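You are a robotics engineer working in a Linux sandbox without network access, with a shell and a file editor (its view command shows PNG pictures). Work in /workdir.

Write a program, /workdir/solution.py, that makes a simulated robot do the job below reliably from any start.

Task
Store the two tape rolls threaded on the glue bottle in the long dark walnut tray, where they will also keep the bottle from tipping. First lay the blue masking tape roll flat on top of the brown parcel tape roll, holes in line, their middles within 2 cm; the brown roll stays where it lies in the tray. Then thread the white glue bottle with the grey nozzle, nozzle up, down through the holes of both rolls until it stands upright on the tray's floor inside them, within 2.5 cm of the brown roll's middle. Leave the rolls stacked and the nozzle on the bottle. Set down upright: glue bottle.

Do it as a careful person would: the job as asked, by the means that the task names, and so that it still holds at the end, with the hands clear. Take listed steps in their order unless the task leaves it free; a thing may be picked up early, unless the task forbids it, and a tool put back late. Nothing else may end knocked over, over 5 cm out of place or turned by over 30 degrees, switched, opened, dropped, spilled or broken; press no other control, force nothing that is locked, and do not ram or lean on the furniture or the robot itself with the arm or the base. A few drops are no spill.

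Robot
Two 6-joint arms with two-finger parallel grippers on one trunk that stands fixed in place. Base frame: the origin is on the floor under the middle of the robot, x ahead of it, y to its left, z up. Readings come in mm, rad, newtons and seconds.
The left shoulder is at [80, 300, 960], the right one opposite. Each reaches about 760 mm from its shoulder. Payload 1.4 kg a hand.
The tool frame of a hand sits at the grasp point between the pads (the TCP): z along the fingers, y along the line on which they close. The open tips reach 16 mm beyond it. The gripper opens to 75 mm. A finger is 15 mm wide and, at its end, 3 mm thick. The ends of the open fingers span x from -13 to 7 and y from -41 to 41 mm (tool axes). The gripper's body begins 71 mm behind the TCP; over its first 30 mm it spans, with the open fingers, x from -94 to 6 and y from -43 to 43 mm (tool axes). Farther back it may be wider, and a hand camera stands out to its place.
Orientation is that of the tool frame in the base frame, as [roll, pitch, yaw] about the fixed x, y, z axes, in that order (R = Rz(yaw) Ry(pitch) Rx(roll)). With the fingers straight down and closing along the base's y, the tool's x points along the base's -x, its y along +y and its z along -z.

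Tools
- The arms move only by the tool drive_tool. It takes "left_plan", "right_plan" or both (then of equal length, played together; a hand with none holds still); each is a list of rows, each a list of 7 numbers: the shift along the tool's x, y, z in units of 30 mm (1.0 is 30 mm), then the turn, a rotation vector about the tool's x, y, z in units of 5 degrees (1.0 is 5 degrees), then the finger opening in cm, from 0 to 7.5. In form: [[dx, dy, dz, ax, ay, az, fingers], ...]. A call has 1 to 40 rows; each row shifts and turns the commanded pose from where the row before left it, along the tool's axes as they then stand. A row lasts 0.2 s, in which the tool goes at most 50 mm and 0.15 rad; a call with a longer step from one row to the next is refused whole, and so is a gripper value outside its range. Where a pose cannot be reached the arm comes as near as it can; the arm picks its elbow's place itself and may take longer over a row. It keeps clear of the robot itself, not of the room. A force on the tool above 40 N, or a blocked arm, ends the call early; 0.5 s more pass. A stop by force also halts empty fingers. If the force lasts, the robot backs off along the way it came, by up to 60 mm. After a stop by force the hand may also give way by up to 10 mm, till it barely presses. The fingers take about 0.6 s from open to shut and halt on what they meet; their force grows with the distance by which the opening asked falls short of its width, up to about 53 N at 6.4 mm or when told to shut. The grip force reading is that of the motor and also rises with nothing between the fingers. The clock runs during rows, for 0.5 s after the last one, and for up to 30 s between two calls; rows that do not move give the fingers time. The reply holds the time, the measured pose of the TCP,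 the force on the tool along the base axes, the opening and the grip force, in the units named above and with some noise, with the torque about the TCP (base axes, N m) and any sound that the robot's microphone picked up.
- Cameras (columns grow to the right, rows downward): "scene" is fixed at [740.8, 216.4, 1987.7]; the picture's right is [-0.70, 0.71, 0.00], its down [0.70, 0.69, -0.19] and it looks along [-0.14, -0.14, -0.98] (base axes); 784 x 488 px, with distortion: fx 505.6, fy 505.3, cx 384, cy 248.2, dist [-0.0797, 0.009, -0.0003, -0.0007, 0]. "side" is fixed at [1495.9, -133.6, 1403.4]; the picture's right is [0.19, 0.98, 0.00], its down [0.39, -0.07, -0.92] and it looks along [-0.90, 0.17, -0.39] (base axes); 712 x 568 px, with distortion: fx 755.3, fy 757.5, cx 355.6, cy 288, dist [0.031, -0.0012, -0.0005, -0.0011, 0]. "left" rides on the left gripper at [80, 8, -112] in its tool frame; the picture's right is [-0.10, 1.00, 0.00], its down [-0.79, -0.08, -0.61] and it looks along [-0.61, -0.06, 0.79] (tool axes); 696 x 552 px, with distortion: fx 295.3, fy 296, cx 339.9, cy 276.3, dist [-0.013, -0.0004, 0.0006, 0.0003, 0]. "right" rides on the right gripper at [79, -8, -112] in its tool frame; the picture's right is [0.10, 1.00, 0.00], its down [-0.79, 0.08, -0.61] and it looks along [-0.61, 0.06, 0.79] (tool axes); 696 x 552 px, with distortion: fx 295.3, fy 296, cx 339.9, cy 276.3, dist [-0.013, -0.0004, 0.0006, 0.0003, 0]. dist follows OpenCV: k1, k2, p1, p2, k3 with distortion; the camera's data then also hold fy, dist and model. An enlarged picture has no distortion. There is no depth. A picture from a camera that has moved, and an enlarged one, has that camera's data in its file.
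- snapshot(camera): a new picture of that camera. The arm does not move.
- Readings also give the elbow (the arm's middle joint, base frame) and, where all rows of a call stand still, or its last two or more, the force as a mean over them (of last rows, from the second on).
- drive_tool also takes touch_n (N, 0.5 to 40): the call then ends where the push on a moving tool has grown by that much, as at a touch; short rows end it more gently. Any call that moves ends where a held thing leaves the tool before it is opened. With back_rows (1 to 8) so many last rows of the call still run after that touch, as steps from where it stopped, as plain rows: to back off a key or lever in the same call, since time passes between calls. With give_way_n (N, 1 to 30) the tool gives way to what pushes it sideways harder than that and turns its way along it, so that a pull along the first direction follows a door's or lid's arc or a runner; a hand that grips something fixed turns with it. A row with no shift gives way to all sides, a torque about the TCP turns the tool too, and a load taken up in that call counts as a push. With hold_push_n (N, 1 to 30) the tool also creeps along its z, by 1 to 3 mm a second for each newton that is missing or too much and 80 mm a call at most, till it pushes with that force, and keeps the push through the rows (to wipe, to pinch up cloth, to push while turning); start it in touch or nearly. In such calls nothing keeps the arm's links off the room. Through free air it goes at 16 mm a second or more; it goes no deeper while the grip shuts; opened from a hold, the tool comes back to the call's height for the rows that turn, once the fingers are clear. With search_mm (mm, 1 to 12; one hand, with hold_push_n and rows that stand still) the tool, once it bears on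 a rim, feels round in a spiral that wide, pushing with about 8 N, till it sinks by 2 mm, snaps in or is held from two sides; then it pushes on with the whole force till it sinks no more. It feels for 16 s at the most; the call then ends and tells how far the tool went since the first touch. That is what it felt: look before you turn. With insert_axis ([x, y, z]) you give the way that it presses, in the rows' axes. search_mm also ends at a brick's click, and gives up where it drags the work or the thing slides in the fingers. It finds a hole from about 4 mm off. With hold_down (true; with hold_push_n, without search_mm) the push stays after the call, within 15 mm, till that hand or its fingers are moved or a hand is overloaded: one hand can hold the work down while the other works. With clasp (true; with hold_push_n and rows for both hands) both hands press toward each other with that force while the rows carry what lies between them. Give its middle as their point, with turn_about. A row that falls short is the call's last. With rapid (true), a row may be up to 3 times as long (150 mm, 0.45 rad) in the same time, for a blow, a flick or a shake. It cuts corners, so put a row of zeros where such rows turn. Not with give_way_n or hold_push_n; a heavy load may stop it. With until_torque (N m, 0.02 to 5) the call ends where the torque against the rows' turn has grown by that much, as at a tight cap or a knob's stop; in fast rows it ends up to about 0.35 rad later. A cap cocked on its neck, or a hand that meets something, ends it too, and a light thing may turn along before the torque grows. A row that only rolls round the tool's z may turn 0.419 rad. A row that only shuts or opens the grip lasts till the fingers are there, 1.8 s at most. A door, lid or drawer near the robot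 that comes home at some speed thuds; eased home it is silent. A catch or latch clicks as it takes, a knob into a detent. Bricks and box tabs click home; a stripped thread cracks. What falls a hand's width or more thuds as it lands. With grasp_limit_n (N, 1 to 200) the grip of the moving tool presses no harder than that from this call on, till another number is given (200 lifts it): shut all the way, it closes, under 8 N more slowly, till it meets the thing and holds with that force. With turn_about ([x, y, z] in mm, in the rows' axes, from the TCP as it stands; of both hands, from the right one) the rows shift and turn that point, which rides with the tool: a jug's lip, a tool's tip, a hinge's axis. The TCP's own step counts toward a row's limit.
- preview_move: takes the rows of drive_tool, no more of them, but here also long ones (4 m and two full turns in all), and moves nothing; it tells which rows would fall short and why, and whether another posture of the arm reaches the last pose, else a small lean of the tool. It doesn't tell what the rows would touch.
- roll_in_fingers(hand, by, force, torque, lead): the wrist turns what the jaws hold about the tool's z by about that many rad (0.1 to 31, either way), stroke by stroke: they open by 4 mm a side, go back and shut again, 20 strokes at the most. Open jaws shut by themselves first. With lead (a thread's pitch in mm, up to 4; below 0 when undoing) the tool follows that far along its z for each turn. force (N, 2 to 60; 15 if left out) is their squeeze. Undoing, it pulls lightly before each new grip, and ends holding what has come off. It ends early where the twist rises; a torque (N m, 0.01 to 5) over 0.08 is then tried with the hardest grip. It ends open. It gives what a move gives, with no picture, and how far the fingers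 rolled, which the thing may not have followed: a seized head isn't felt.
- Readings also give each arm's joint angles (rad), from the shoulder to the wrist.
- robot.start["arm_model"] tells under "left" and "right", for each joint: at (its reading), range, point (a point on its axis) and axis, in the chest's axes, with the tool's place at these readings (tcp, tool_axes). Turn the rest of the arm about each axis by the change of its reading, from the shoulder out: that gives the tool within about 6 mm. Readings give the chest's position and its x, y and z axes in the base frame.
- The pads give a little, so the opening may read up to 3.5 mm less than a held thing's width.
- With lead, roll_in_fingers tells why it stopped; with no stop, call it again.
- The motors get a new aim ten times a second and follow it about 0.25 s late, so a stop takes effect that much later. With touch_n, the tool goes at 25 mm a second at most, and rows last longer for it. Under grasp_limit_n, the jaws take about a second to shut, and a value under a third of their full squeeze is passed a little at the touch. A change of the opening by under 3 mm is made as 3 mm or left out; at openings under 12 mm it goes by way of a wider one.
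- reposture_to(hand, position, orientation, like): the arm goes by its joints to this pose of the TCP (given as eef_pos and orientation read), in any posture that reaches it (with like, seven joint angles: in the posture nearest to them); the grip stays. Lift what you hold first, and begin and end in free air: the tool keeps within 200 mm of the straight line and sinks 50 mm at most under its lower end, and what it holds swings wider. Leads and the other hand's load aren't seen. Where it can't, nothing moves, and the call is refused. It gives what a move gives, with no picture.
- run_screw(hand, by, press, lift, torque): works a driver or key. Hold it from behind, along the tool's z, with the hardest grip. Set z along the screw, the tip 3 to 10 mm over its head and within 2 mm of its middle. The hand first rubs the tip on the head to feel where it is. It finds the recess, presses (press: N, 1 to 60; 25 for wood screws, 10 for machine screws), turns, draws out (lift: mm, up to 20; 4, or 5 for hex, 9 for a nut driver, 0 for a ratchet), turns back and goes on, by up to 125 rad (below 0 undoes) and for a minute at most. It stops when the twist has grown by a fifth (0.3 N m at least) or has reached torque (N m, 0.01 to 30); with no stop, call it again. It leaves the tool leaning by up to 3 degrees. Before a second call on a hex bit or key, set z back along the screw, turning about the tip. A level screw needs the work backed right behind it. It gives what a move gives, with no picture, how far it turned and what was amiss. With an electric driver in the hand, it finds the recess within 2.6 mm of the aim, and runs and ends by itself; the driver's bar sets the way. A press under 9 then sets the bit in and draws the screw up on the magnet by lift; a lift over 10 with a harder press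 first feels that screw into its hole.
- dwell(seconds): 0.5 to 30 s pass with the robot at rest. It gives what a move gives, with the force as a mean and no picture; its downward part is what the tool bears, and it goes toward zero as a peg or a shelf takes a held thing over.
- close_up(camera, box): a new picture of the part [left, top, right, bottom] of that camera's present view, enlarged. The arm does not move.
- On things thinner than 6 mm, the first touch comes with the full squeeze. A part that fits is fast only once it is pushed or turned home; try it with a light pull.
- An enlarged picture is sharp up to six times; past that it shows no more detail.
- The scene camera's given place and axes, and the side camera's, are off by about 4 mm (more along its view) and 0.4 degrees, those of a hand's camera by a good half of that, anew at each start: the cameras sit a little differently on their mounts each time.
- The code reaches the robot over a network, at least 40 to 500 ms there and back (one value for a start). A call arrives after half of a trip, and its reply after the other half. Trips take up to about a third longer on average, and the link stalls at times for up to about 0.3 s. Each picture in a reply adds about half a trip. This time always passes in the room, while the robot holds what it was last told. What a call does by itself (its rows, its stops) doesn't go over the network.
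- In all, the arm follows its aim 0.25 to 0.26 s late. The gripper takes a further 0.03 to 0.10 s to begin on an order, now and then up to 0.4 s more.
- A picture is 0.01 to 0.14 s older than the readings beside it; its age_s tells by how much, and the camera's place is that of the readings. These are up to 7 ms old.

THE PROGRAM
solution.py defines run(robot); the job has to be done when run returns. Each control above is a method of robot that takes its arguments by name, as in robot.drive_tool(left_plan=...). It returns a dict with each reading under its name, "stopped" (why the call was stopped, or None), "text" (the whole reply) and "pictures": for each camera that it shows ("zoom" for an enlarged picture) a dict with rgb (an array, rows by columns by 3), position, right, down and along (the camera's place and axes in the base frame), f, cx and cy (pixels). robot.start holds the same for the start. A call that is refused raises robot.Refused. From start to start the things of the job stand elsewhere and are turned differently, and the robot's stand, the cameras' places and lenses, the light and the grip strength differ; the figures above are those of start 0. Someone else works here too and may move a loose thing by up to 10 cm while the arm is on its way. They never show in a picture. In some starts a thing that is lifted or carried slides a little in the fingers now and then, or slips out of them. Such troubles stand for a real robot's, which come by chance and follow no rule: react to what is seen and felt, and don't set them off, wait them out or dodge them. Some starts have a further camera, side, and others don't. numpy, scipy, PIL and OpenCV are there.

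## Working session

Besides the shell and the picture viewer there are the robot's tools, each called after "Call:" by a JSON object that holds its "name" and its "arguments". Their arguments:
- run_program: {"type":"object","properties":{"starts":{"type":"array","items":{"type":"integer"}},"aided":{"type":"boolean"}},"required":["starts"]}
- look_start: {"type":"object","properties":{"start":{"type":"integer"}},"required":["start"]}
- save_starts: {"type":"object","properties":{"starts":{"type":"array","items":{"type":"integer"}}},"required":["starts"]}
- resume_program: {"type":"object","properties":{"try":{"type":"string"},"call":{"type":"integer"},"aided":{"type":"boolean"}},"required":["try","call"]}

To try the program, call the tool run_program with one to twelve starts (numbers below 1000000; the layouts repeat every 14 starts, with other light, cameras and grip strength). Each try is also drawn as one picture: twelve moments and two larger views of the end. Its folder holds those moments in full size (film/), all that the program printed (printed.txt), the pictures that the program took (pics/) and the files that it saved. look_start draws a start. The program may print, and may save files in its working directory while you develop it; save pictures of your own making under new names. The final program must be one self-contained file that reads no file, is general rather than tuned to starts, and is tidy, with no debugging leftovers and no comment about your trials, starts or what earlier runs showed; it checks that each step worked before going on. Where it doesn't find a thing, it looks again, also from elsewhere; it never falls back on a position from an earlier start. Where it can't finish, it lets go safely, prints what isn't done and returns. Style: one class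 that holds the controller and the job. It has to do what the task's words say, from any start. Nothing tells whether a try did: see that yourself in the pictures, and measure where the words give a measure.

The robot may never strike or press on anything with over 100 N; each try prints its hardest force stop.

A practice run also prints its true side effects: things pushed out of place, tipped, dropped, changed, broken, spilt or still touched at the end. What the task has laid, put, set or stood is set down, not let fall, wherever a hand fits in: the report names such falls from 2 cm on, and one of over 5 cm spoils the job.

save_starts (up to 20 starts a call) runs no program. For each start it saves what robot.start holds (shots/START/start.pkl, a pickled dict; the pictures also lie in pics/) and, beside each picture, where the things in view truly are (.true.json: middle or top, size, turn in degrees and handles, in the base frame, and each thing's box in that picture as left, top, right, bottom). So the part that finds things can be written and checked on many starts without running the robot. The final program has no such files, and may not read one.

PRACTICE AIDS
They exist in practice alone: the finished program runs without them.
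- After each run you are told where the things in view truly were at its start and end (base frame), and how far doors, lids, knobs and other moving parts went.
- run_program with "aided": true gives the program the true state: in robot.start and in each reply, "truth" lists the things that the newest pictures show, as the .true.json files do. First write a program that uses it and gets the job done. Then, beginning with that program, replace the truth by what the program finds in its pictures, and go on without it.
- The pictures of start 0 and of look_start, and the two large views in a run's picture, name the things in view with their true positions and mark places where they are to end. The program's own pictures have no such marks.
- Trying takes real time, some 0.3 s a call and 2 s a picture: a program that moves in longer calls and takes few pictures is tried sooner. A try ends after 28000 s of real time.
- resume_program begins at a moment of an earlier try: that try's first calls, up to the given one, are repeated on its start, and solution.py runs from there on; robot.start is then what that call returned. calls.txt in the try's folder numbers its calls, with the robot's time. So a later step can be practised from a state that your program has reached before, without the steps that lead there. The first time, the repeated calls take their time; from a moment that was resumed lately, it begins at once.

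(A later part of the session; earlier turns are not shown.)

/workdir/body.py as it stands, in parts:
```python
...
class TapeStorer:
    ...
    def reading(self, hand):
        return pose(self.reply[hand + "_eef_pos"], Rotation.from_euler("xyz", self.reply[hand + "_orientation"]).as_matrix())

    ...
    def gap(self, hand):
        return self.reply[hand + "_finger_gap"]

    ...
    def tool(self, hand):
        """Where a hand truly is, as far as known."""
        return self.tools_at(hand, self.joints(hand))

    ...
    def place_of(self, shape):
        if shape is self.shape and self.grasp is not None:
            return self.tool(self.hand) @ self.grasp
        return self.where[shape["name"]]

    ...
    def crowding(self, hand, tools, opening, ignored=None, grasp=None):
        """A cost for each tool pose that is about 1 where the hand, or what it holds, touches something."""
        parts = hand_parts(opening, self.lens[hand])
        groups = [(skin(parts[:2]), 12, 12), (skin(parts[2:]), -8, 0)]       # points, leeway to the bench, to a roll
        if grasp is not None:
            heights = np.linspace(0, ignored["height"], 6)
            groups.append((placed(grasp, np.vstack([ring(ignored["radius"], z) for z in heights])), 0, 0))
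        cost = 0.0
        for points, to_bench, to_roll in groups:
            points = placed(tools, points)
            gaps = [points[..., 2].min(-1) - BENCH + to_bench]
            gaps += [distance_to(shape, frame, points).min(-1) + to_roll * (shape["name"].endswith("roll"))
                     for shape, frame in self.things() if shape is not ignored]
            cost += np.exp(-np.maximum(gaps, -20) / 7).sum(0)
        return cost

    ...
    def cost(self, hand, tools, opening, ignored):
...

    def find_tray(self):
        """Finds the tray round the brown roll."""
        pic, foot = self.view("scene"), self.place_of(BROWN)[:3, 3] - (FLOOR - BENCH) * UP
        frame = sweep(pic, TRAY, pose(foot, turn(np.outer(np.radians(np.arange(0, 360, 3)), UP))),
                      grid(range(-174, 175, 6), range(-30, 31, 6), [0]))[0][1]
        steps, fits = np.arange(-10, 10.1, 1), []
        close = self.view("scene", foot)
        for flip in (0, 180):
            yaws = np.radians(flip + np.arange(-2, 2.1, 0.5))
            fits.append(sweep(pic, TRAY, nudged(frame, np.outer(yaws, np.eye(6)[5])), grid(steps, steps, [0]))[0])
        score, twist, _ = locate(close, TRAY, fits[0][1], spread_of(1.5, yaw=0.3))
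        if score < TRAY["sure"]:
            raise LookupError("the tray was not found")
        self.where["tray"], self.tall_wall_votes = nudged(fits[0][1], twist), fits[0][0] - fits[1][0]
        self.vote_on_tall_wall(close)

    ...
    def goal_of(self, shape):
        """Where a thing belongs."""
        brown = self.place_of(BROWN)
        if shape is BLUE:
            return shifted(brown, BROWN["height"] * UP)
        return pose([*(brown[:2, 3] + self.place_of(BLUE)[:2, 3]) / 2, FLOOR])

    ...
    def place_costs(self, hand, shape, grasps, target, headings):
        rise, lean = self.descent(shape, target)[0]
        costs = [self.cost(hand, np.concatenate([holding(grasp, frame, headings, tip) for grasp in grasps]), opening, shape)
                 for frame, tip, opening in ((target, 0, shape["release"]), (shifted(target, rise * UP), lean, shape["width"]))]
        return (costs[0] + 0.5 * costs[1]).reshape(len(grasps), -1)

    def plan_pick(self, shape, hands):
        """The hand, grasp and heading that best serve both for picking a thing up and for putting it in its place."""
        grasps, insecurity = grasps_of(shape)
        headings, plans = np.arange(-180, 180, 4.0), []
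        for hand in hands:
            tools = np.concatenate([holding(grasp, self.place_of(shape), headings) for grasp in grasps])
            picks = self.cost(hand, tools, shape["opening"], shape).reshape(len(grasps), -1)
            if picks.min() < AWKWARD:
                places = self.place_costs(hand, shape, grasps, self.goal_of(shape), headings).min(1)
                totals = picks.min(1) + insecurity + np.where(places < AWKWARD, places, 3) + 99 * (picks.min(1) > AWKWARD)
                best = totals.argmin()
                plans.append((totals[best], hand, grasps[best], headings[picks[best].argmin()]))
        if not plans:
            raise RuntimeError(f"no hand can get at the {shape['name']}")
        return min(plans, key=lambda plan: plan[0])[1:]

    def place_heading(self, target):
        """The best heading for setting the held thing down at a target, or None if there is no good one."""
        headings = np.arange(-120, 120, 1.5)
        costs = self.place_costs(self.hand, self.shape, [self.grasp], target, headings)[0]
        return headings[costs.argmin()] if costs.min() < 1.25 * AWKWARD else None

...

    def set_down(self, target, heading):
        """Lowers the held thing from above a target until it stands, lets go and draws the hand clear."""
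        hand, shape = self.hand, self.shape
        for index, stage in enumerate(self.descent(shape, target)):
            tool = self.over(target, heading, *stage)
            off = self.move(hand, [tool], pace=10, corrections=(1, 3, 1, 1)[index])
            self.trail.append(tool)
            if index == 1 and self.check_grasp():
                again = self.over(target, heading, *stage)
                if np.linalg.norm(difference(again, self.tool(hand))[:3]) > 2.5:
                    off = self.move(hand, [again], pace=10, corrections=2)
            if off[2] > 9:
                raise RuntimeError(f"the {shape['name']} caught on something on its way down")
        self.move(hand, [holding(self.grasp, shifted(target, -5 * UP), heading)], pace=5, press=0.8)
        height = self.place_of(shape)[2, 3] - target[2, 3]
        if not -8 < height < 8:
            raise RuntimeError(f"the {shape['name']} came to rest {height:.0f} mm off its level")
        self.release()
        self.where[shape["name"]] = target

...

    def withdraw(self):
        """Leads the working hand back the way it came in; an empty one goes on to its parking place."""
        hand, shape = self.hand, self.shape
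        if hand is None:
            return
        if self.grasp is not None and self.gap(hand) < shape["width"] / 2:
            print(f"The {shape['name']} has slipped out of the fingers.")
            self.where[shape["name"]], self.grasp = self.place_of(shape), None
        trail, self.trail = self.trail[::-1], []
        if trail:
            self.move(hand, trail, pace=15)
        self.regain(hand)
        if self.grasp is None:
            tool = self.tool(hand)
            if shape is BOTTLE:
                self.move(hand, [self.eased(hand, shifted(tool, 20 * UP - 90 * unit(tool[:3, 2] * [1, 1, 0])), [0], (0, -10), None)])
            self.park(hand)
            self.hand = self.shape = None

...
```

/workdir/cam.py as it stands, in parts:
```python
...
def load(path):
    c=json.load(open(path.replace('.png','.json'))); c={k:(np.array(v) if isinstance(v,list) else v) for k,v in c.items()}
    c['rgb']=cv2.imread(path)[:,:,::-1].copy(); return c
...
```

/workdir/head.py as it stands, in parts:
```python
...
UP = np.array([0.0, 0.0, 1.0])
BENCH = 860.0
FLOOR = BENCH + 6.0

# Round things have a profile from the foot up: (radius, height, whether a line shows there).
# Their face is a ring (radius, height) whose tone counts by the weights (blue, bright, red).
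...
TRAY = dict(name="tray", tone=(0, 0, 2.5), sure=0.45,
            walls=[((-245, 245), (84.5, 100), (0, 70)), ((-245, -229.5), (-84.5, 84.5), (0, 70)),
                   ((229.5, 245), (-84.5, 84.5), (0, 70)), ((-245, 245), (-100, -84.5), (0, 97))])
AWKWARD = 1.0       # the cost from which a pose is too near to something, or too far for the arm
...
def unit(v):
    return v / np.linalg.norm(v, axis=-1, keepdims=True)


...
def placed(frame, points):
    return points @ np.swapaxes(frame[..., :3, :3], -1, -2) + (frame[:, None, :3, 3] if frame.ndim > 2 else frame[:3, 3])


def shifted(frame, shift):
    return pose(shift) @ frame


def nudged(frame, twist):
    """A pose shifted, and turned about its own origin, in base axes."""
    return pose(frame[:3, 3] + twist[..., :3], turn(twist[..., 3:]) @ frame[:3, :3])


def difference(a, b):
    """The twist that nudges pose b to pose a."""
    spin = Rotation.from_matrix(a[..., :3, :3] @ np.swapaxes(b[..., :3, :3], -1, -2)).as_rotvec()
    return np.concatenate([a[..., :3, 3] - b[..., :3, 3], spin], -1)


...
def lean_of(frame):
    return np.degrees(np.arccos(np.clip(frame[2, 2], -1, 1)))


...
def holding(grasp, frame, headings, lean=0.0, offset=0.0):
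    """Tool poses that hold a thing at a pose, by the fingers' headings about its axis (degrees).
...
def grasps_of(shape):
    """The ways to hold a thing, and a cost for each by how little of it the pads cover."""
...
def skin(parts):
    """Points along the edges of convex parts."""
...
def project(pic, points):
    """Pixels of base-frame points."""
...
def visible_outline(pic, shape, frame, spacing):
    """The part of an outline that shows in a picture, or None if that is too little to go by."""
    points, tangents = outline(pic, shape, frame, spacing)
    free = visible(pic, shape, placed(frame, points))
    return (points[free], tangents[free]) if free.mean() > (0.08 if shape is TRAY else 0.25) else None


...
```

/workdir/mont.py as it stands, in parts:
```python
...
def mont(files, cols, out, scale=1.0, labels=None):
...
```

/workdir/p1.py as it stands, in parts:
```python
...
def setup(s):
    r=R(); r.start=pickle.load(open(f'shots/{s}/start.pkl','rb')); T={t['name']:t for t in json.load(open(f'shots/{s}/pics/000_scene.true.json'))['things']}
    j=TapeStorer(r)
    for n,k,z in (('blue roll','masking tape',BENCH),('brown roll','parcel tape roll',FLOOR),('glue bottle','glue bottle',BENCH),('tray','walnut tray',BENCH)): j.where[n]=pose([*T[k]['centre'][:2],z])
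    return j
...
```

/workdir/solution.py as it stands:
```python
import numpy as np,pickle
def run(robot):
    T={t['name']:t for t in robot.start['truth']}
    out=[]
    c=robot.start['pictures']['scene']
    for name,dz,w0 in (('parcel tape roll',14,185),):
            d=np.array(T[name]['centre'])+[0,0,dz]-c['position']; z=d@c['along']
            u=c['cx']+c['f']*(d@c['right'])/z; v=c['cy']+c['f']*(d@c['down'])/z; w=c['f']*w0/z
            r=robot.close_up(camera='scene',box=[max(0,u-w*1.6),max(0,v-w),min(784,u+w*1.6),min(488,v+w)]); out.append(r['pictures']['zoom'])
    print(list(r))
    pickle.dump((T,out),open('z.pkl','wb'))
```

```bash
cd /workdir && cat mk.py p1.py mont.py
```

```text
import sys
s=open('/workdir/head.py').read().rstrip()+'\n\n'+open('/workdir/body.py').read()
open('/workdir/sol.py','w').write(s)
if len(sys.argv)>1:
    if sys.argv[1]=='dev': s+='\n\n'+open('/workdir/devtail.py').read()
    open('/workdir/solution.py','w').write(s)
from sol import *
import pickle,json,time,sys
np.set_printoptions(precision=2,suppress=True,linewidth=200)
class R: pass
def setup(s):
    r=R(); r.start=pickle.load(open(f'shots/{s}/start.pkl','rb')); T={t['name']:t for t in json.load(open(f'shots/{s}/pics/000_scene.true.json'))['things']}
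    j=TapeStorer(r)
    for n,k,z in (('blue roll','masking tape',BENCH),('brown roll','parcel tape roll',FLOOR),('glue bottle','glue bottle',BENCH),('tray','walnut tray',BENCH)): j.where[n]=pose([*T[k]['centre'][:2],z])
    return j
def describe(g):
    t=np.linalg.inv(g); return 'tilt %.0f tcp %s'%(np.degrees(np.arccos(-t[2,2])),t[:3,3].round(0))
if __name__=='__main__':
  for s in map(int,sys.argv[1:]):
    j=setup(s)
    for shape in (BLUE,BOTTLE):
        t0=time.time(); hand,g,h=j.plan_pick(shape,HANDS); dt=time.time()-t0
        t=holding(g,j.place_of(shape),np.array([h])); q=j.joints_for(hand,t)[0]
        out='%s %s h %.0f strain %.2f crowd %.2f'%(hand,describe(g),h,j.strain(hand,q)[0],j.crowding(hand,t,shape['opening'],shape)[0])
        hs=np.arange(-120,120,1.5); c=j.place_costs(hand,shape,[g],j.goal_of(shape),hs)[0]; h=hs[c.argmin()]
        t=holding(g,j.goal_of(shape),np.array([h])); q=j.joints_for(hand,t)[0]
        print(s,out,'| place h %.0f cost %.2f strain %.2f crowd %.2f'%(h,c.min(),j.strain(hand,q)[0],j.crowding(hand,t,shape['release'],shape)[0]),'%.1fs'%dt)
        j.where[shape['name']]=j.goal_of(shape)
import sys, cv2, numpy as np
def mont(files, cols, out, scale=1.0, labels=None):
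    ims=[cv2.imread(f) if isinstance(f,str) else f for f in files]
    ims=[cv2.resize(i,None,fx=scale,fy=scale,interpolation=cv2.INTER_AREA if scale<1 else cv2.INTER_CUBIC) for i in ims]
    h=max(i.shape[0] for i in ims); w=max(i.shape[1] for i in ims)
    rows=(len(ims)+cols-1)//cols
    M=np.zeros((rows*h,cols*w,3),np.uint8)
    for k,i in enumerate(ims):
        r,c=divmod(k,cols); M[r*h:r*h+i.shape[0],c*w:c*w+i.shape[1]]=i
        if labels: cv2.putText(M,str(labels[k]),(c*w+5,r*h+20),0,0.6,(0,255,255),2)
    cv2.imwrite(out,M)
if __name__=='__main__':
    mont(sys.argv[4:],int(sys.argv[2]),sys.argv[1],float(sys.argv[3]),[f.split('/')[-1] for f in sys.argv[4:]])
```

```bash
cd /workdir && python3 -c "
from mont import mont
mont(['start0/pics/000_scene.png','start0/pics/000_side.png','start0/pics/000_left.png','start0/pics/000_right.png'],2,'view/a.png',1.0)
" && cat shots/0/pics/000_scene.true.json | head -c 2500; ls runs; cat aided_v1.py | head -80
```

```text
{"time_s": 0.0, "things": [{"name": "masking tape", "centre": [540.0, 316.0, 872.0], "size": [112.0, 112.0, 25.0], "yaw": 53.0, "tilt": 0, "foot_top_z": [860.0, 885.0], "box": [453, 291, 507, 343]}, {"name": "parcel tape roll", "centre": [658.0, 82.0, 890.0], "size": [110.0, 107.0, 48.0], "yaw": 0.0, "tilt": 0, "foot_top_z": [866.0, 914.0], "box": [340, 253, 391, 305]}, {"name": "glue bottle", "centre": [623.0, -67.0, 934.0], "size": [54.0, 54.0, 148.0], "yaw": 106.0, "tilt": 0, "foot_top_z": [860.0, 1008.0], "box": [313, 199, 343, 236]}, {"name": "walnut tray", "centre": [758.0, 82.0, 909.0], "size": [490.0, 200.0, 97.0], "yaw": 0.0, "tilt": 0, "foot_top_z": [860.0, 957.0], "box": [209, 194, 447, 432]}, {"name": "thin lath", "centre": [564.0, -372.0, 866.0], "size": [211.0, 13.0, 12.0], "yaw": 5.0, "tilt":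 0, "foot_top_z": [860.0, 872.0], "box": [231, 89, 293, 153]}, {"name": "fibreboard offcut", "centre": [561.0, -250.0, 884.0], "size": [183.0, 160.0, 4.0], "yaw": 66.0, "tilt": 0, "foot_top_z": [882.0, 886.0], "box": [253, 129, 335, 182]}, {"name": "short plank", "centre": [602.0, -188.0, 871.0], "size": [275.0, 75.0, 22.0], "yaw": 0.0, "tilt": 0, "foot_top_z": [860.0, 882.0], "box": [246, 130, 356, 234]}, {"name": "spruce slat", "centre": [602.0, -420.0, 865.0], "size": [200.0, 67.0, 11.0], "yaw": 13.0, "tilt": 0, "foot_top_z": [860.0, 871.0], "box": [214, 78, 272, 147]}, {"name": "stained rail", "centre": [652.0, -328.0, 871.0], "size": [385.0, 45.0, 22.0], "yaw": 0.0, "tilt": 0, "foot_top_z": [860.0, 882.0], "box": [184, 95, 311, 220]}, {"name": "inner runner rail", "centre": [645.0, -370.0, 892.0], "moves": "slides", "axis": [-0.93, 0.36, 0.0], "now": 0.0, "shut_open": [0.0, 140.0], "box": [227, 120, 274, 142]}, {"name": "drawer runner", "centre": [646.0, -370.0, 891.0], "size": [210.0, 17.0, 10.0], "yaw": -21.0, "tilt": 0, "foot_top_z": [886.0, 897.0], "box": [226, 118, 277, 144]}, {"name": "tapered strip", "centre": [608.0, -480.0, 869.0], "size": [290.0, 15.0, 18.0], "yaw": 6.0, "tilt": 0, "foot_top_z": [860.0, 878.0], "box": [203, 60, 261, 119]}, {"name": "glue nozzle cap", "centre": [623.0, -67.0, 1016.0], "size": [29.0, 29.0, 41.0], "yaw": 106.0, "tilt": 0, "foot_top_z": [995.0, 1036.0], "box": [317, 199, 333, 215]}, {"name": "clipped box side", "centre": [763.0, -528.0, 902.0], "size": [220.0, 485.0, 16.0], "yaw": -3.0, "tilt": 8, "foot_top_z": [860.0, 945.0], "box": [64, 37, 235, 228]}]}002_start0
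003_start7
004_start3
005_start0
005_start11
005_start2
005_start8
006_start11
006_start7
006_start9
import numpy as np, pickle
from scipy.spatial.transform import Rotation as Rot
np.set_printoptions(precision=1,suppress=True,linewidth=200)
IDX=[0,1,3,4,5,6]
FR=np.array([4,13,9,7,5,5])*1e-3
UP=np.array([0,0,1.])
def toolR(psi,th): return Rot.from_euler('ZY',[psi,180-th],degrees=True).as_matrix()
def rodr(a,t):
    K=np.array([[0,-a[2],a[1]],[a[2],0,-a[0]],[-a[1],a[0],0]])
    return np.eye(3)+np.sin(t)*K+(1-np.cos(t))*K@K
def rv(R): return Rot.from_matrix(R).as_rotvec()
class Arm:
    def __init__(s,start,hand):
        m=start['arm_model'][hand]; idx=IDX
        s.at=np.array(m['at'])[idx]; s.rng=np.array(m['range'])[idx]
        s.P=np.array(m['point'])[idx]+np.array(start['chest position']); s.A=np.array(m['axis'])[idx]; s.A/=np.linalg.norm(s.A,axis=1)[:,None]
        s.tcp=np.array(m['tcp'])+np.array(start['chest position']); s.R0=Rot.from_matrix(np.array(m['tool_axes']).T).as_matrix()
        s.rng[2,0]=0.3
    def fk(s,q,full=False):
        R=np.eye(3); t=np.zeros(3); pts=[]; axs=[]
        for i in range(6):
            pts.append(R@s.P[i]+t); axs.append(R@s.A[i])
            Ri=rodr(s.A[i],q[i]-s.at[i]); t=R@(s.P[i]-Ri@s.P[i])+t; R=R@Ri
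        if full: return R@s.tcp+t,R@s.R0,np.array(pts),np.array(axs)
        return R@s.tcp+t,R@s.R0
    def ik(s,p,R,q0=None,n=60):
        q=np.array(s.at if q0 is None else q0,float)
        for it in range(n):
            pp,RR,pts,axs=s.fk(q,True)
            e=np.r_[p-pp,200*rv(R@RR.T)]
            if np.linalg.norm(e)<0.02: break
            J=np.vstack([np.cross(axs,pp-pts).T,200*axs.T])
            dq=np.linalg.solve(J.T@J+30*np.eye(6),J.T@e)
            dq*=min(1,0.4/np.abs(dq).max())
            q=np.clip(q+dq,s.rng[:,0],s.rng[:,1])
        return q,np.linalg.norm(e)
class J:
    def __init__(s,robot):
        s.robot=robot; s.r=robot.start; s.arm={h:Arm(s.r,h) for h in ('left','right')}
        s.cmd={h:s.pose(h) for h in s.arm}; s.grip={h:75 for h in s.arm}; s.log=[]; s.jlog=[]
        s.truth={}; s.load={h:(0,np.zeros(3)) for h in s.arm}; s.trim={h:np.zeros(6) for h in s.arm}
        s.upd(s.r)
    def upd(s,r):
        for t in r.get('truth') or []:
            s.truth[t['name']]=t
    def pose(s,h): return np.array(s.r[h+'_eef_pos']),Rot.from_euler('xyz',s.r[h+'_orientation']).as_matrix()
    def q(s,h): return np.array(s.r[h+'_joint angles'])[IDX]
    def drive(s,h,targets,step=30,**kw):
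        p0,R0=s.cmd[h]; rows=[]; poses=[s.cmd[h]]
        for p1,R1 in targets:
            w=rv(R0.T@R1); n=int(max(1,np.ceil(max(np.linalg.norm(p1-p0)/step,np.linalg.norm(w)/0.1))))
            R=R0
            for i in range(n):
                rows.append([float(v) for v in (*(R.T@(p1-p0)/n/30),*(np.degrees(w)/n/5),s.grip[h]/10)]); R=R@Rot.from_rotvec(w/n).as_matrix()
                poses.append((p0+(p1-p0)*(i+1)/n,R))
            p0,R0=p1,R1
        q0=s.q(h)
        s.r=s.robot.drive_tool(**{h+'_plan':rows},**kw)
        s.cmd[h]=poses[-1]
        if s.r['stopped'] or 'out of reach' in s.r['text']:
            print('STOP',s.r['text'].split('\n')[-1],[l for l in s.r['text'].split('\n') if 'reach' in l])
            pm=s.pose(h)[0]; best=None
            for (a,Ra),(b,Rb) in zip(poses,poses[1:]):
                t=np.clip((pm-a)@(b-a)/max(1e-9,(b-a)@(b-a)),0,1); c=a+t*(b-a); d=np.linalg.norm(c-pm)
                if best is None or d<best[0]: best=(d,c,Ra@Rot.from_rotvec(t*rv(Ra.T@Rb)).as_matrix())
            s.cmd[h]=best[1:]
        qc,_=s.arm[h].ik(*s.cmd[h],s.q(h))
        s.jlog.append((h,q0,qc,s.arm[h].ik(*s.pose(h),s.q(h))[0],s.r['stopped'],s.load[h]))
        return s.r['stopped']
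    def aim(s,h,q,way,push=0):
        p,R,pts,axs=s.arm[h].fk(q,True); w,at=s.load[h]
        tau=np.cross(axs,p+R@at-pts)@UP*(w-push)
        return q+tau/(1000*np.array([80,80,80,12,12,12]))+way*FR+s.trim[h]
    def goto(s,h,p,R,via=(),fine=3,step=30,push=0,learn=True,**kw):
        p=np.array(p,float); A=s.arm[h]
        for it in range(fine+1):
            qm=A.ik(*s.pose(h),s.q(h))[0]; q=qm; T=[]
            for pp,RR in list(via if it==0 else [])+[(p,R)]:
                qt,e=A.ik(np.array(pp,float),RR,q)
                if e>1: print('UNREACH',pp,e)
```

View /workdir/view/a.png

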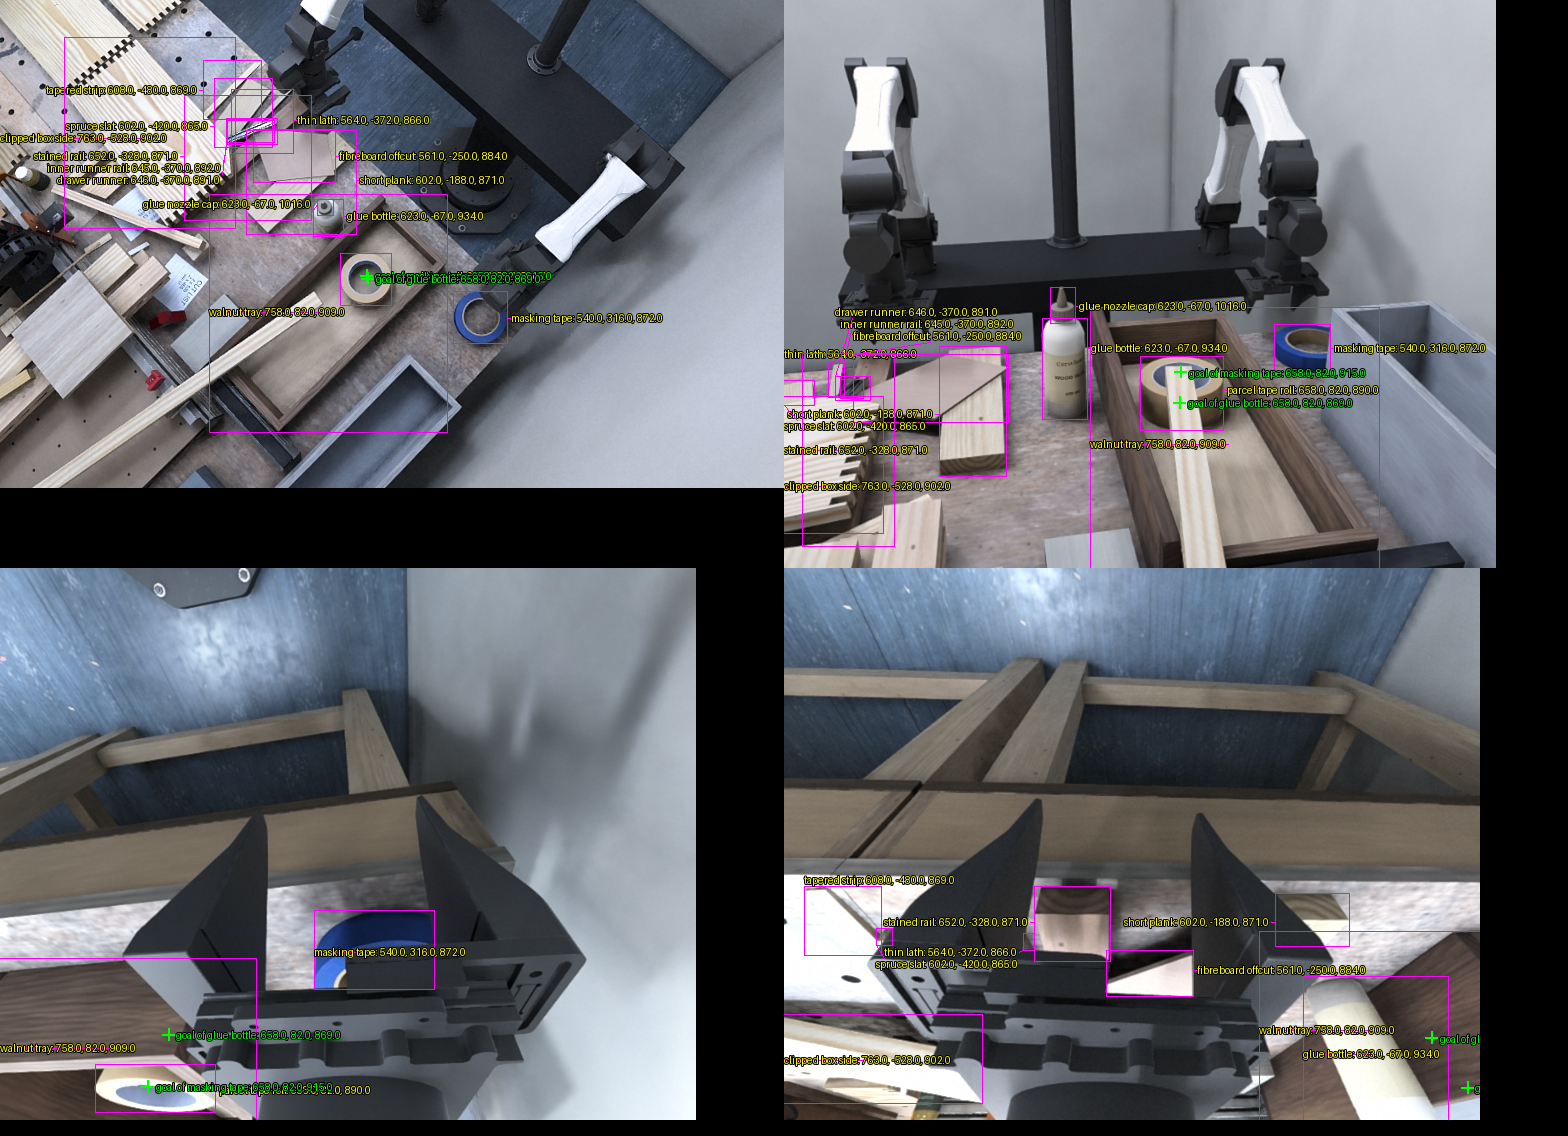

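```bash
cd /workdir && python3 mk.py && python3 -c "
from p1 import *
j=setup(0)
print(j.robot.start['arm_model']['right'])
print(j.model['right'])
print(j.robot.start.keys())
print(j.robot.start['pictures']['scene'].keys())
"; sed -n 80,200p aided_v1.py; cat runs/005_start0/calls.txt | head -50
```

```text
{'at': [-0.00471, 0.46845, 0.0, 1.62926, 1.05627, 1.5619, -0.00506], 'range': [[-2.58309, 3.01942], [-1.53589, 2.05949], [0.0, 0.0], [0.03491, 3.05433], [-1.53589, 1.53589], [0.03491, 3.10669], [-2.05949, 2.05949]], 'point': [[60.0, -300.0, -40.9], [80.0, -300.1, 0.0], [80.0, -300.1, 0.0], [199.2, -300.6, 235.6], [441.1, -301.8, 164.2], [479.7, -302.0, 89.8], [439.8, -301.5, 54.9]], 'axis': [[0.0, 0.0, 1.0], [0.0047, 1.0, 0.0], [0.0, 0.0, 0.0], [0.0047, 1.0, 0.0], [0.0047, 1.0, 0.0], [-0.9999, 0.0047, 0.0123], [-0.0123, 0.0089, -0.9999]], 'slides': [False, False, False, False, False, False, False], 'tcp': [394.2, -300.3, -75.5], 'tool_axes': [[-0.9999, -0.0003, 0.0123], [-0.0002, 1.0, 0.0089], [-0.0123, 0.0089, -0.9999]]}
{'at': array([-0.  ,  0.47,  1.63,  1.06,  1.56, -0.01]), 'limits': array([[-2.58,  3.02],
       [-1.54,  2.06],
       [ 0.32,  3.05],
       [-1.54,  1.54],
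       [ 0.03,  3.11],
       [-2.06,  2.06]]), 'points': array([[  60. , -300. ,  919.2],
       [  80. , -300.1,  960.1],
       [ 199.2, -300.6, 1195.7],
       [ 441.1, -301.8, 1124.3],
       [ 479.7, -302. , 1049.9],
       [ 439.8, -301.5, 1015. ]]), 'axes': array([[ 0.  ,  0.  ,  1.  ],
       [ 0.  ,  1.  ,  0.  ],
       [ 0.  ,  1.  ,  0.  ],
       [ 0.  ,  1.  ,  0.  ],
       [-1.  ,  0.  ,  0.01],
       [-0.01,  0.01, -1.  ]]), 'tool': array([[  -1.  ,   -0.  ,   -0.01,  394.2 ],
       [  -0.  ,    1.  ,    0.01, -300.3 ],
       [   0.01,    0.01,   -1.  ,  884.6 ],
       [   0.  ,    0.  ,    0.  ,    1.  ]]), 'reach': np.float64(516.2585112508305)}
dict_keys(['stopped', 'text', 't', 'left_eef_pos', 'left_orientation', 'left_wrist_force', 'left_ft_torque', 'left_finger_gap', 'left_finger_force', 'left_joint angles', 'left_elbow', 'right_eef_pos', 'right_orientation', 'right_wrist_force', 'right_ft_torque', 'right_finger_gap', 'right_finger_force', 'right_joint angles', 'right_elbow', 'chest position', 'chest axes', 'pictures', 'arm_model'])
dict_keys(['position', 'right', 'down', 'along', 'f', 'cx', 'cy', 'fy', 'dist', 'model', 'age_s', 'rgb'])
                if e>1: print('UNREACH',pp,e)
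                way=np.clip((qt-q)/0.003,-1,1); q=qt
                T.append(A.fk(s.aim(h,qt,way,push)))
            st=s.drive(h,T,step,**kw)
            pm,Rm=s.pose(h); ep=pm-p; er=np.degrees(rv(Rm@R.T))
            if learn and not st:
                s.trim[h]+=np.clip(0.6*(qt-A.ik(pm,Rm,qt)[0]),-.02,.02)
            print('   goto',h,p,it,ep,er,'elbow %.2f'%qt[2],(s.trim[h]*1e3).round())
            if st or (np.linalg.norm(ep)<2 and np.linalg.norm(er)<0.7): break
        return st
    def fingers(s,h,g,n=4,**kw):
        s.grip[h]=g; s.r=s.robot.drive_tool(**{h+'_plan':[[0,0,0,0,0,0,g/10]]*n},**kw)
        print('fingers',g,s.r[h+'_finger_gap'],s.r[h+'_finger_force'],s.r['stopped'])
    def shot(s,tag,h,at):
        r=s.robot.snapshot(camera=h); s.upd(r)
        c=s.robot.start['pictures']['scene']; d=np.array(at)-c['position']; z=d@c['along']
        u=c['cx']+c['f']*(d@c['right'])/z; v=c['cy']+c['f']*(d@c['down'])/z; w=c['f']*170/z
        r2=s.robot.close_up(camera='scene',box=[max(0,u-w*1.2),max(0,v-w*.75),min(784,u+w*1.2),min(488,v+w*.75)]); s.upd(r2)
        s.log.append(dict(tag=tag,hand=h,pose=s.pose(h),q=s.q(h),gap=s.r[h+'_finger_gap'],cam=r['pictures'][h],scene=r2['pictures']['zoom'],truth=dict(s.truth)))
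        p,R=s.pose(h); T=s.truth
        print('SHOT',tag,{n[:8]:(T[n]['centre'],T[n]['tilt']) for n in ('masking tape','glue bottle','glue nozzle cap','parcel tape roll')})
        if h=='left': print('    roll in tool',R.T@(np.array(T['masking tape']['centre'])-p))
        else:
            a=np.array(T['glue nozzle cap']['centre'])-T['glue bottle']['centre']
            print('    bottle in tool',R.T@(np.array(T['glue bottle']['centre'])-p),np.degrees(R.T@a/np.linalg.norm(a)))
    def run(s):
        T=s.truth; blue=np.array(T['masking tape']['centre'])+[0,0,.5]; brown=np.array(T['parcel tape roll']['centre']); bot=np.array(T['glue bottle']['centre'])
        s.shot('start','left',brown); s.shot('start','left',blue); s.shot('start','right',bot)
        h='left'; s.grip[h]=46
        th=48; R=toolR(-20,th); g=blue-47*R[:,1]+7.5*UP
        p0,R0=s.pose(h)
        s.goto(h,g+70*UP-30*R[:,2],R,via=[(p0+[0,0,100],R0)]); s.shot('hover',h,blue)
        s.goto(h,g+35*UP,R); s.shot('hover2',h,blue)
        s.goto(h,g,R,step=10); s.shot('at',h,blue)
        s.fingers(h,0); s.shot('shut',h,blue)
        s.load[h]=(1.0,np.array([5,47,5.]))
        s.goto(h,g+90*UP,R,step=20,fine=0); s.shot('lift',h,blue)
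        R=toolR(-45,th+4); t=brown+[0,0,24+12.5]; g=t-47*R[:,1]+7.5*UP
        s.goto(h,g+30*UP,R,step=20); s.shot('over',h,t)
        R=toolR(-45,th+1)
        s.goto(h,g+12*UP,R,step=20); s.shot('over2',h,t)
        s.load[h]=(0,np.zeros(3))
        s.goto(h,g-3*UP,R,step=5,fine=0,push=1,learn=False); s.shot('down',h,t)
        s.goto(h,*s.pose(h),fine=0,learn=False)
        s.fingers(h,40); s.shot('open',h,t)
        R=toolR(-45,th+6)
        s.goto(h,g+50*UP,R,fine=0,step=15)
        s.goto(h,[420,280,1000],toolR(-10,40),fine=0); s.shot('away',h,t)
        s.r=s.robot.reposture_to(hand=h,position=[400,280,950],orientation=[float(v) for v in Rot.from_matrix(toolR(-10,30)).as_euler('xyz')]); s.cmd[h]=(np.array([400,280,950.]),toolR(-10,30))
        print('repost',s.pose(h)[0],s.r['t'],s.r['text'].split('\n')[-1])
        s.goto(h,[420,280,1000],toolR(-10,40),fine=0);s.goto(h,[420,280,950],toolR(-10,40),fine=0)
        h='right'; th=80; d=30; hh=106; psi=9; s.grip[h]=69
        R=toolR(psi,th); g=np.array([bot[0],bot[1],860+hh])+d*R[:,2]; fw=np.array([np.cos(np.radians(psi)),np.sin(np.radians(psi)),0])
        p0,R0=s.pose(h)
        s.goto(h,g+50*UP-130*fw,R,via=[(p0+[0,0,110],R0),(np.array([450,-250,1050.]),toolR(psi,50))]); s.shot('hover',h,bot)
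        s.goto(h,g+35*UP-70*fw,R); s.shot('hover2',h,bot)
        s.goto(h,g+20*UP,R,step=15); s.shot('hover3',h,bot)
        s.goto(h,g,R,step=10); s.shot('at',h,bot)
        s.fingers(h,0); s.shot('shut',h,bot)
        s.load[h]=(2.8,np.array([35,0,-24.]))
        s.goto(h,g+30*UP,R,step=15); s.shot('lift0',h,bot)
        def hold(foot,psi,tilt):
            R=toolR(psi,th+tilt); ax=R@toolR(psi,th).T@UP
            return np.array(foot)+hh*ax+d*R[:,2],R
        s.goto(h,*hold([bot[0],bot[1],975],psi,8),step=20); s.shot('lift',h,bot)
        s.goto(h,*hold([brown[0],brown[1],975],24,8),step=20); s.shot('over',h,brown)
        s.goto(h,*hold([brown[0],brown[1],950],24,6),step=20); s.shot('over2',h,brown)
        st=s.goto(h,*hold([brown[0],brown[1],910],24,3),step=10,fine=1); s.shot('in',h,brown)
        st=s.goto(h,*hold([brown[0],brown[1],880],24,0),step=10,fine=1); s.shot('in2',h,brown)
        s.load[h]=(0,np.zeros(3))
        s.goto(h,*hold([brown[0],brown[1],863],24,0),step=5,push=1,learn=False,fine=0); s.shot('down',h,brown)
        s.goto(h,*s.pose(h),fine=0,learn=False)
        s.fingers(h,75); s.shot('open',h,brown)
        s.goto(h,*hold([brown[0],brown[1],950],24,5),step=15,fine=0); s.shot('up',h,brown)
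        s.goto(h,*hold([brown[0]-110,brown[1]-50,990],24,5),step=20,fine=0); s.shot('away',h,brown)
def run(robot):
    import io,contextlib
    buf=io.StringIO()
    j=J(robot)
    try:
        with contextlib.redirect_stdout(buf): j.run()
    finally: pickle.dump((j.log,j.jlog),open('log.pkl','wb')); open('out.txt','w').write(buf.getvalue())
1 0.1 s snapshot
2 0.2 s close_up
3 0.3 s snapshot
4 0.5 s close_up
5 0.6 s snapshot
6 0.7 s close_up
7 3.9 s drive_tool
8 4.7 s drive_tool
9 4.8 s snapshot
10 4.9 s close_up
11 6.1 s drive_tool
12 6.2 s snapshot
13 6.3 s close_up
14 7.9 s drive_tool
15 8.7 s drive_tool
16 9.5 s drive_tool
17 10.2 s drive_tool
18 10.3 s snapshot
19 10.4 s close_up
20 12.1 s drive_tool
21 12.1 s snapshot
22 12.2 s close_up
23 14.2 s drive_tool
24 14.2 s snapshot
25 14.3 s close_up
26 17.7 s drive_tool
27 17.8 s snapshot
28 17.9 s close_up
29 18.7 s drive_tool
30 19.6 s drive_tool
31 20.4 s drive_tool
32 20.4 s snapshot
33 20.6 s close_up
34 22.6 s drive_tool
35 22.6 s snapshot
36 22.8 s close_up
37 23.6 s drive_tool
38 25.1 s drive_tool
39 25.2 s snapshot
40 25.3 s close_up
41 26.8 s drive_tool
42 29.5 s drive_tool
43 29.7 s snapshot
44 29.8 s close_up
45 30.7 s reposture_to
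46 31.9 s drive_tool
47 33.0 s drive_tool
48 37.6 s drive_tool
49 38.4 s drive_tool
50 38.5 s snapshot
```

```bash
cd /workdir && cat > devtail.py <<'EOF'
# ---- development only
import io, contextlib, pickle, traceback, time as _time
np.set_printoptions(precision=1, suppress=True, linewidth=220)
_NAMES = {"blue roll": "masking tape", "brown roll": "parcel tape roll", "glue bottle": "glue bottle", "tray": "walnut tray"}
_J = {}
_locate0 = locate
def locate(pic, shape, guess, spread):
    score, twist, info = _locate0(pic, shape, guess, spread)
    j = _J['j']; frame = nudged(guess, twist); n = len(_J['fits'])
    T = j.truth.get(_NAMES[shape['name']]); err = ''
    if T and shape is not TRAY:
        c = placed(frame, {"blue roll": 12.5, "brown roll": 24, "glue bottle": 74}[shape['name']] * UP)
        err = f"vs truth {c - np.array(T['centre'])} tilt {lean_of(frame):.1f}/{T['tilt']}"
    print(f"    fit{n:03d} {pic['cam']:6s} {shape['name']:11s} score {score:.2f} tw {twist[:3]} {np.degrees(twist[3:])} at {frame[:3,3]} {err}")
    im = np.ascontiguousarray(pic['rgb'][..., ::-1]).astype(np.uint8)
    for f, col in ((guess, (0, 0, 255)), (frame, (0, 255, 0))):
        L = visible_outline(pic, shape, f, 4.0)
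        if L is not None:
            for u, v in project(pic, placed(f, L[0])): cv2.circle(im, (int(u * 16), int(v * 16)), 10, col, -1, cv2.LINE_AA, 4)
    cv2.putText(im, f"{n} {shape['name']} {score:.2f}", (5, im.shape[0] - 8), 0, 0.6, (0, 255, 255), 2)
    _J['ims'].append(cv2.imencode('.jpg', im, [1, 88])[1])
    _J['fits'].append(dict(pic=pic['n'], shape=shape['name'], guess=guess, spread=spread, score=score, twist=twist))
    return score, twist, info
class Dev(TapeStorer):
    def __init__(s, robot):
        s.truth = {}; s.ncall = 0; s.upd(robot.start); super().__init__(robot)
    def upd(s, r):
        for t in r.get('truth') or []: s.truth[t['name']] = t
    def call(s, tool, **a):
        r = super().call(tool, **a); s.upd(r); s.ncall += 1
        if r['stopped'] or 'reach' in r['text']: print('  !!', s.ncall, tool, r['stopped'], [l for l in r['text'].split('\n') if 'reach' in l])
        snd = [l for l in r['text'].split('\n') if 'sound' in l or 'heard' in l or 'thud' in l]
        if snd: print('  !! sound', snd)
        return r
    def view(s, camera, around=None):
        p = super().view(camera, around); p['cam'] = camera; p['n'] = len(_J['pics'])
        _J['pics'].append(dict(call=s.ncall, things=[(sh['name'], f) for sh, f in p['things']], truth=dict(s.truth),
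                               png=cv2.imencode('.png', p['rgb'])[1], **{k: v for k, v in p.items() if k not in ('edges', 'tones', 'sharp', 'soft', 'things', 'rgb')}))
        return p
    def move(s, hand, tools, *a, **k):
        n = s.ncall
        try: off = super().move(hand, tools, *a, **k)
        except RuntimeError: print('  move failed', hand, tools[-1][:3, 3], 'at', s.tool(hand)[:3, 3]); raise
        t = tools[-1]
        print(f"  c{s.ncall} t{s.reply['t']:.0f} move {hand} {t[:3,3]} h{np.degrees(np.arctan2(-t[0,1],t[1,1])):.0f} tilt{np.degrees(np.arccos(-t[2,2])):.0f} calls {s.ncall-n} off {off} rot {np.degrees(difference(s.tool(hand),t)[3:])} F {np.array(s.reply[hand+'_wrist_force'])} gap {s.gap(hand)}")
        return off
    def learn(s, hand, pic, shape, sign, noise=None):
        ok = super().learn(hand, pic, shape, sign, noise)
        d = difference(s.tool(hand), s.reading(hand))
        print(f"    learn {ok} hand error {d[:3]} {np.degrees(d[3:])}")
        return ok
    def plan_pick(s, shape, hands):
        r = super().plan_pick(shape, hands); t = np.linalg.inv(r[1])
        print('  plan', r[0], 'tilt %.0f tcp %s' % (np.degrees(np.arccos(-t[2, 2])), t[:3, 3]), 'heading', r[2]); return r
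    def fingers(s, hand, opening, *a, **k):
        super().fingers(hand, opening, *a, **k); print(f"  c{s.ncall} fingers {opening} -> {s.gap(hand)} force {s.reply[hand+'_finger_force']}")
def _wrap(name):
    f = getattr(TapeStorer, name, None)
    if f is None: return
    def g(s, *a, **k):
        print(f"{name} c{s.ncall} t{s.reply['t']:.0f}", [x['name'] for x in a if isinstance(x, dict)]); return f(s, *a, **k)
    setattr(Dev, name, g)
for _n in ('survey', 'find', 'find_tray', 'pick', 'deliver', 'carry', 'line_up', 'set_down', 'release', 'withdraw', 'park', 'regain', 'set_aside', 'give_up'): _wrap(_n)
def run(robot):
    buf = io.StringIO(); _J.update(fits=[], ims=[], pics=[]); t0 = _time.process_time()
    with contextlib.redirect_stdout(buf):
        try:
            j = _J['j'] = Dev(robot); j.run()
        except Exception: print('CRASH', traceback.format_exc())
    text = buf.getvalue(); open('out.txt', 'w').write(text)
    pickle.dump({k: _J[k] for k in ('fits', 'ims', 'pics')}, open('log.pkl', 'wb'))
    lines = text.split('\n')
    print('\n'.join(l for l in lines if l[:1].isupper() or l.startswith('  !!')), f'cpu {_time.process_time()-t0:.0f}')
EOF
cat > ov.py <<'EOF'
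import sys,pickle,cv2,glob,numpy as np
from mont import mont
d=sys.argv[1]; L=pickle.load(open(glob.glob(f'runs/{d}/**/log.pkl',recursive=True)[0],'rb'))
ids=[int(a) for a in sys.argv[4:]] or range(len(L['ims']))
mont([cv2.imdecode(L['ims'][i],1) for i in ids],int(sys.argv[2]),'view/a.png',float(sys.argv[3]))
EOF
python3 - <<'EOF'
import re
s=open('/workdir/body.py').read()
old=s[s.index('    def plan_pick'):s.index('    def place_heading')]
new='''    def pick_costs(self, hand, shape, grasps, headings):
        """Costs of grasps by heading. The hand comes in from its own side by preference, where least is unknown."""
        frame = self.place_of(shape)
        tools = np.concatenate([holding(grasp, frame, headings) for grasp in grasps])
        costs = self.cost(hand, tools, shape["opening"], shape)
        able = np.flatnonzero(costs < AWKWARD)
        for back, rise, _ in shape["approach"][:-1] if len(able) else ():
            shifts = rise * UP - back * unit(tools[able, :3, 2] * [1, 1, 0])
            costs[able] += 0.5 * self.crowding(hand, shifted(tools[able], shifts), shape["opening"], shape)
        way = frame[:2, 3] - self.model[hand]["points"][1, :2]
        askew = (headings - np.degrees(np.arctan2(way[1], way[0])) + 180) % 360 - 180
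        return costs.reshape(len(grasps), -1) + 0.2 * (askew / 60) ** 2

    def plan_pick(self, shape, hands):
        """The hand, grasp and heading that best serve both for picking a thing up and for putting it in its place."""
        grasps, insecurity = grasps_of(shape)
        headings, plans = np.arange(-180, 180, 4.0), []
        for hand in hands:
            picks = self.pick_costs(hand, shape, grasps, headings)
            if picks.min() < AWKWARD:
                places = self.place_costs(hand, shape, grasps, self.goal_of(shape), headings).min(1)
                totals = picks.min(1) + insecurity + np.where(places < AWKWARD, places, 3) + 99 * (picks.min(1) > AWKWARD)
                best = totals.argmin()
                plans.append((totals[best], hand, grasps[best], headings[picks[best].argmin()]))
        if not plans:
            raise RuntimeError(f"no hand can get at the {shape['name']}")
        return min(plans, key=lambda plan: plan[0])[1:]

'''
s=s.replace(old,new)
s=s.replace("(skin(parts[2:]), -8, 0)]","(skin(parts[2:]), -CLUTTER, 0)]")
open('/workdir/body.py','w').write(s)
h=open('/workdir/head.py').read()
h=h.replace("FLOOR = BENCH + 6.0\n","FLOOR = BENCH + 6.0\nCLUTTER = 22.0      # the height of the loose boards that may lie anywhere on the bench\n")
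open('/workdir/head.py','w').write(h)
EOF
python3 mk.py && python3 p1.py 0 1 2 3 4 5 6 7 8 9 10 11 12 13
```

```text
0 left tilt 44 tcp [  0. -47.  20.] h 0 strain 0.00 crowd 0.33 | place h -44 cost 0.35 strain 0.14 crowd 0.19 0.5s
0 left tilt 65 tcp [ -0.   0. 106.] h -60 strain 0.04 crowd 0.33 | place h -60 cost 0.15 strain 0.01 crowd 0.12 4.3s
1 left tilt 48 tcp [  0. -47.  20.] h -8 strain 0.00 crowd 0.95 | place h -45 cost 0.67 strain 0.19 crowd 0.44 0.5s
1 right tilt 72 tcp [  0.   0. 106.] h 24 strain 0.00 crowd 0.11 | place h 62 cost 0.26 strain 0.05 crowd 0.20 4.2s
2 left tilt 48 tcp [  0. -47.  20.] h -20 strain 0.00 crowd 0.93 | place h -45 cost 0.65 strain 0.19 crowd 0.42 0.4s
2 right tilt 72 tcp [  0.   0. 106.] h 64 strain 0.00 crowd 0.13 | place h 62 cost 0.27 strain 0.05 crowd 0.20 4.2s
3 left tilt 48 tcp [  0. -47.  20.] h -8 strain 0.00 crowd 1.00 | place h -45 cost 0.70 strain 0.19 crowd 0.46 0.5s
3 right tilt 72 tcp [  0.   0. 106.] h 24 strain 0.00 crowd 0.06 | place h 62 cost 0.30 strain 0.05 crowd 0.23 2.5s
4 left tilt 44 tcp [  0. -47.  20.] h -12 strain 0.00 crowd 0.34 | place h -44 cost 0.35 strain 0.14 crowd 0.19 0.5s
4 left tilt 65 tcp [ -0.   0. 106.] h -8 strain 0.02 crowd 0.20 | place h -60 cost 0.15 strain 0.01 crowd 0.12 4.5s
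5 left tilt 48 tcp [  0. -47.  20.] h -20 strain 0.00 crowd 0.99 | place h -45 cost 0.69 strain 0.19 crowd 0.45 0.5s
5 right tilt 72 tcp [  0.   0. 106.] h 24 strain 0.00 crowd 0.05 | place h 62 cost 0.30 strain 0.05 crowd 0.24 2.6s
6 left tilt 48 tcp [  0. -47.  20.] h -12 strain 0.00 crowd 0.91 | place h -45 cost 0.66 strain 0.19 crowd 0.42 0.4s
6 right tilt 72 tcp [  0.   0. 106.] h 24 strain 0.00 crowd 0.07 | place h 62 cost 0.30 strain 0.05 crowd 0.23 2.1s
7 left tilt 48 tcp [  0. -47.  20.] h -20 strain 0.00 crowd 0.97 | place h -45 cost 0.67 strain 0.19 crowd 0.43 0.5s
7 right tilt 80 tcp [ -0.   0. 106.] h 4 strain 0.21 crowd 0.70 | place h 70 cost 0.58 strain 0.04 crowd 0.53 1.2s
8 left tilt 48 tcp [  0. -47.  20.] h 0 strain 0.00 crowd 0.93 | place h -45 cost 0.66 strain 0.19 crowd 0.43 0.4s
8 right tilt 72 tcp [  0.   0. 106.] h 24 strain 0.00 crowd 0.06 | place h 62 cost 0.28 strain 0.04 crowd 0.22 4.6s
9 left tilt 48 tcp [  0. -47.  20.] h -4 strain 0.00 crowd 0.96 | place h -45 cost 0.69 strain 0.20 crowd 0.45 0.4s
9 right tilt 72 tcp [  0.   0. 106.] h 24 strain 0.00 crowd 0.09 | place h 62 cost 0.31 strain 0.05 crowd 0.24 4.4s
10 left tilt 44 tcp [  0. -47.  20.] h -36 strain 0.00 crowd 0.38 | place h -44 cost 0.35 strain 0.14 crowd 0.19 0.4s
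10 left tilt 72 tcp [  0.   0. 106.] h -12 strain 0.10 crowd 0.27 | place h -68 cost 0.12 strain 0.01 crowd 0.10 4.0s
11 left tilt 48 tcp [  0. -47.  20.] h -8 strain 0.00 crowd 0.99 | place h -45 cost 0.69 strain 0.19 crowd 0.46 0.4s
11 right tilt 72 tcp [  0.   0. 106.] h 20 strain 0.00 crowd 0.06 | place h 62 cost 0.30 strain 0.05 crowd 0.23 2.3s
12 left tilt 44 tcp [  0. -47.  20.] h -12 strain 0.00 crowd 0.32 | place h -44 cost 0.34 strain 0.15 crowd 0.19 0.4s
12 left tilt 65 tcp [ -0.   0. 106.] h -60 strain 0.04 crowd 0.30 | place h -60 cost 0.15 strain 0.01 crowd 0.12 4.2s
13 left tilt 48 tcp [  0. -47.  20.] h -4 strain 0.00 crowd 0.87 | place h -45 cost 0.65 strain 0.20 crowd 0.41 0.5s
13 right tilt 72 tcp [  0.   0. 106.] h 48 strain 0.00 crowd 0.13 | place h 62 cost 0.31 strain 0.05 crowd 0.24 2.6s
```

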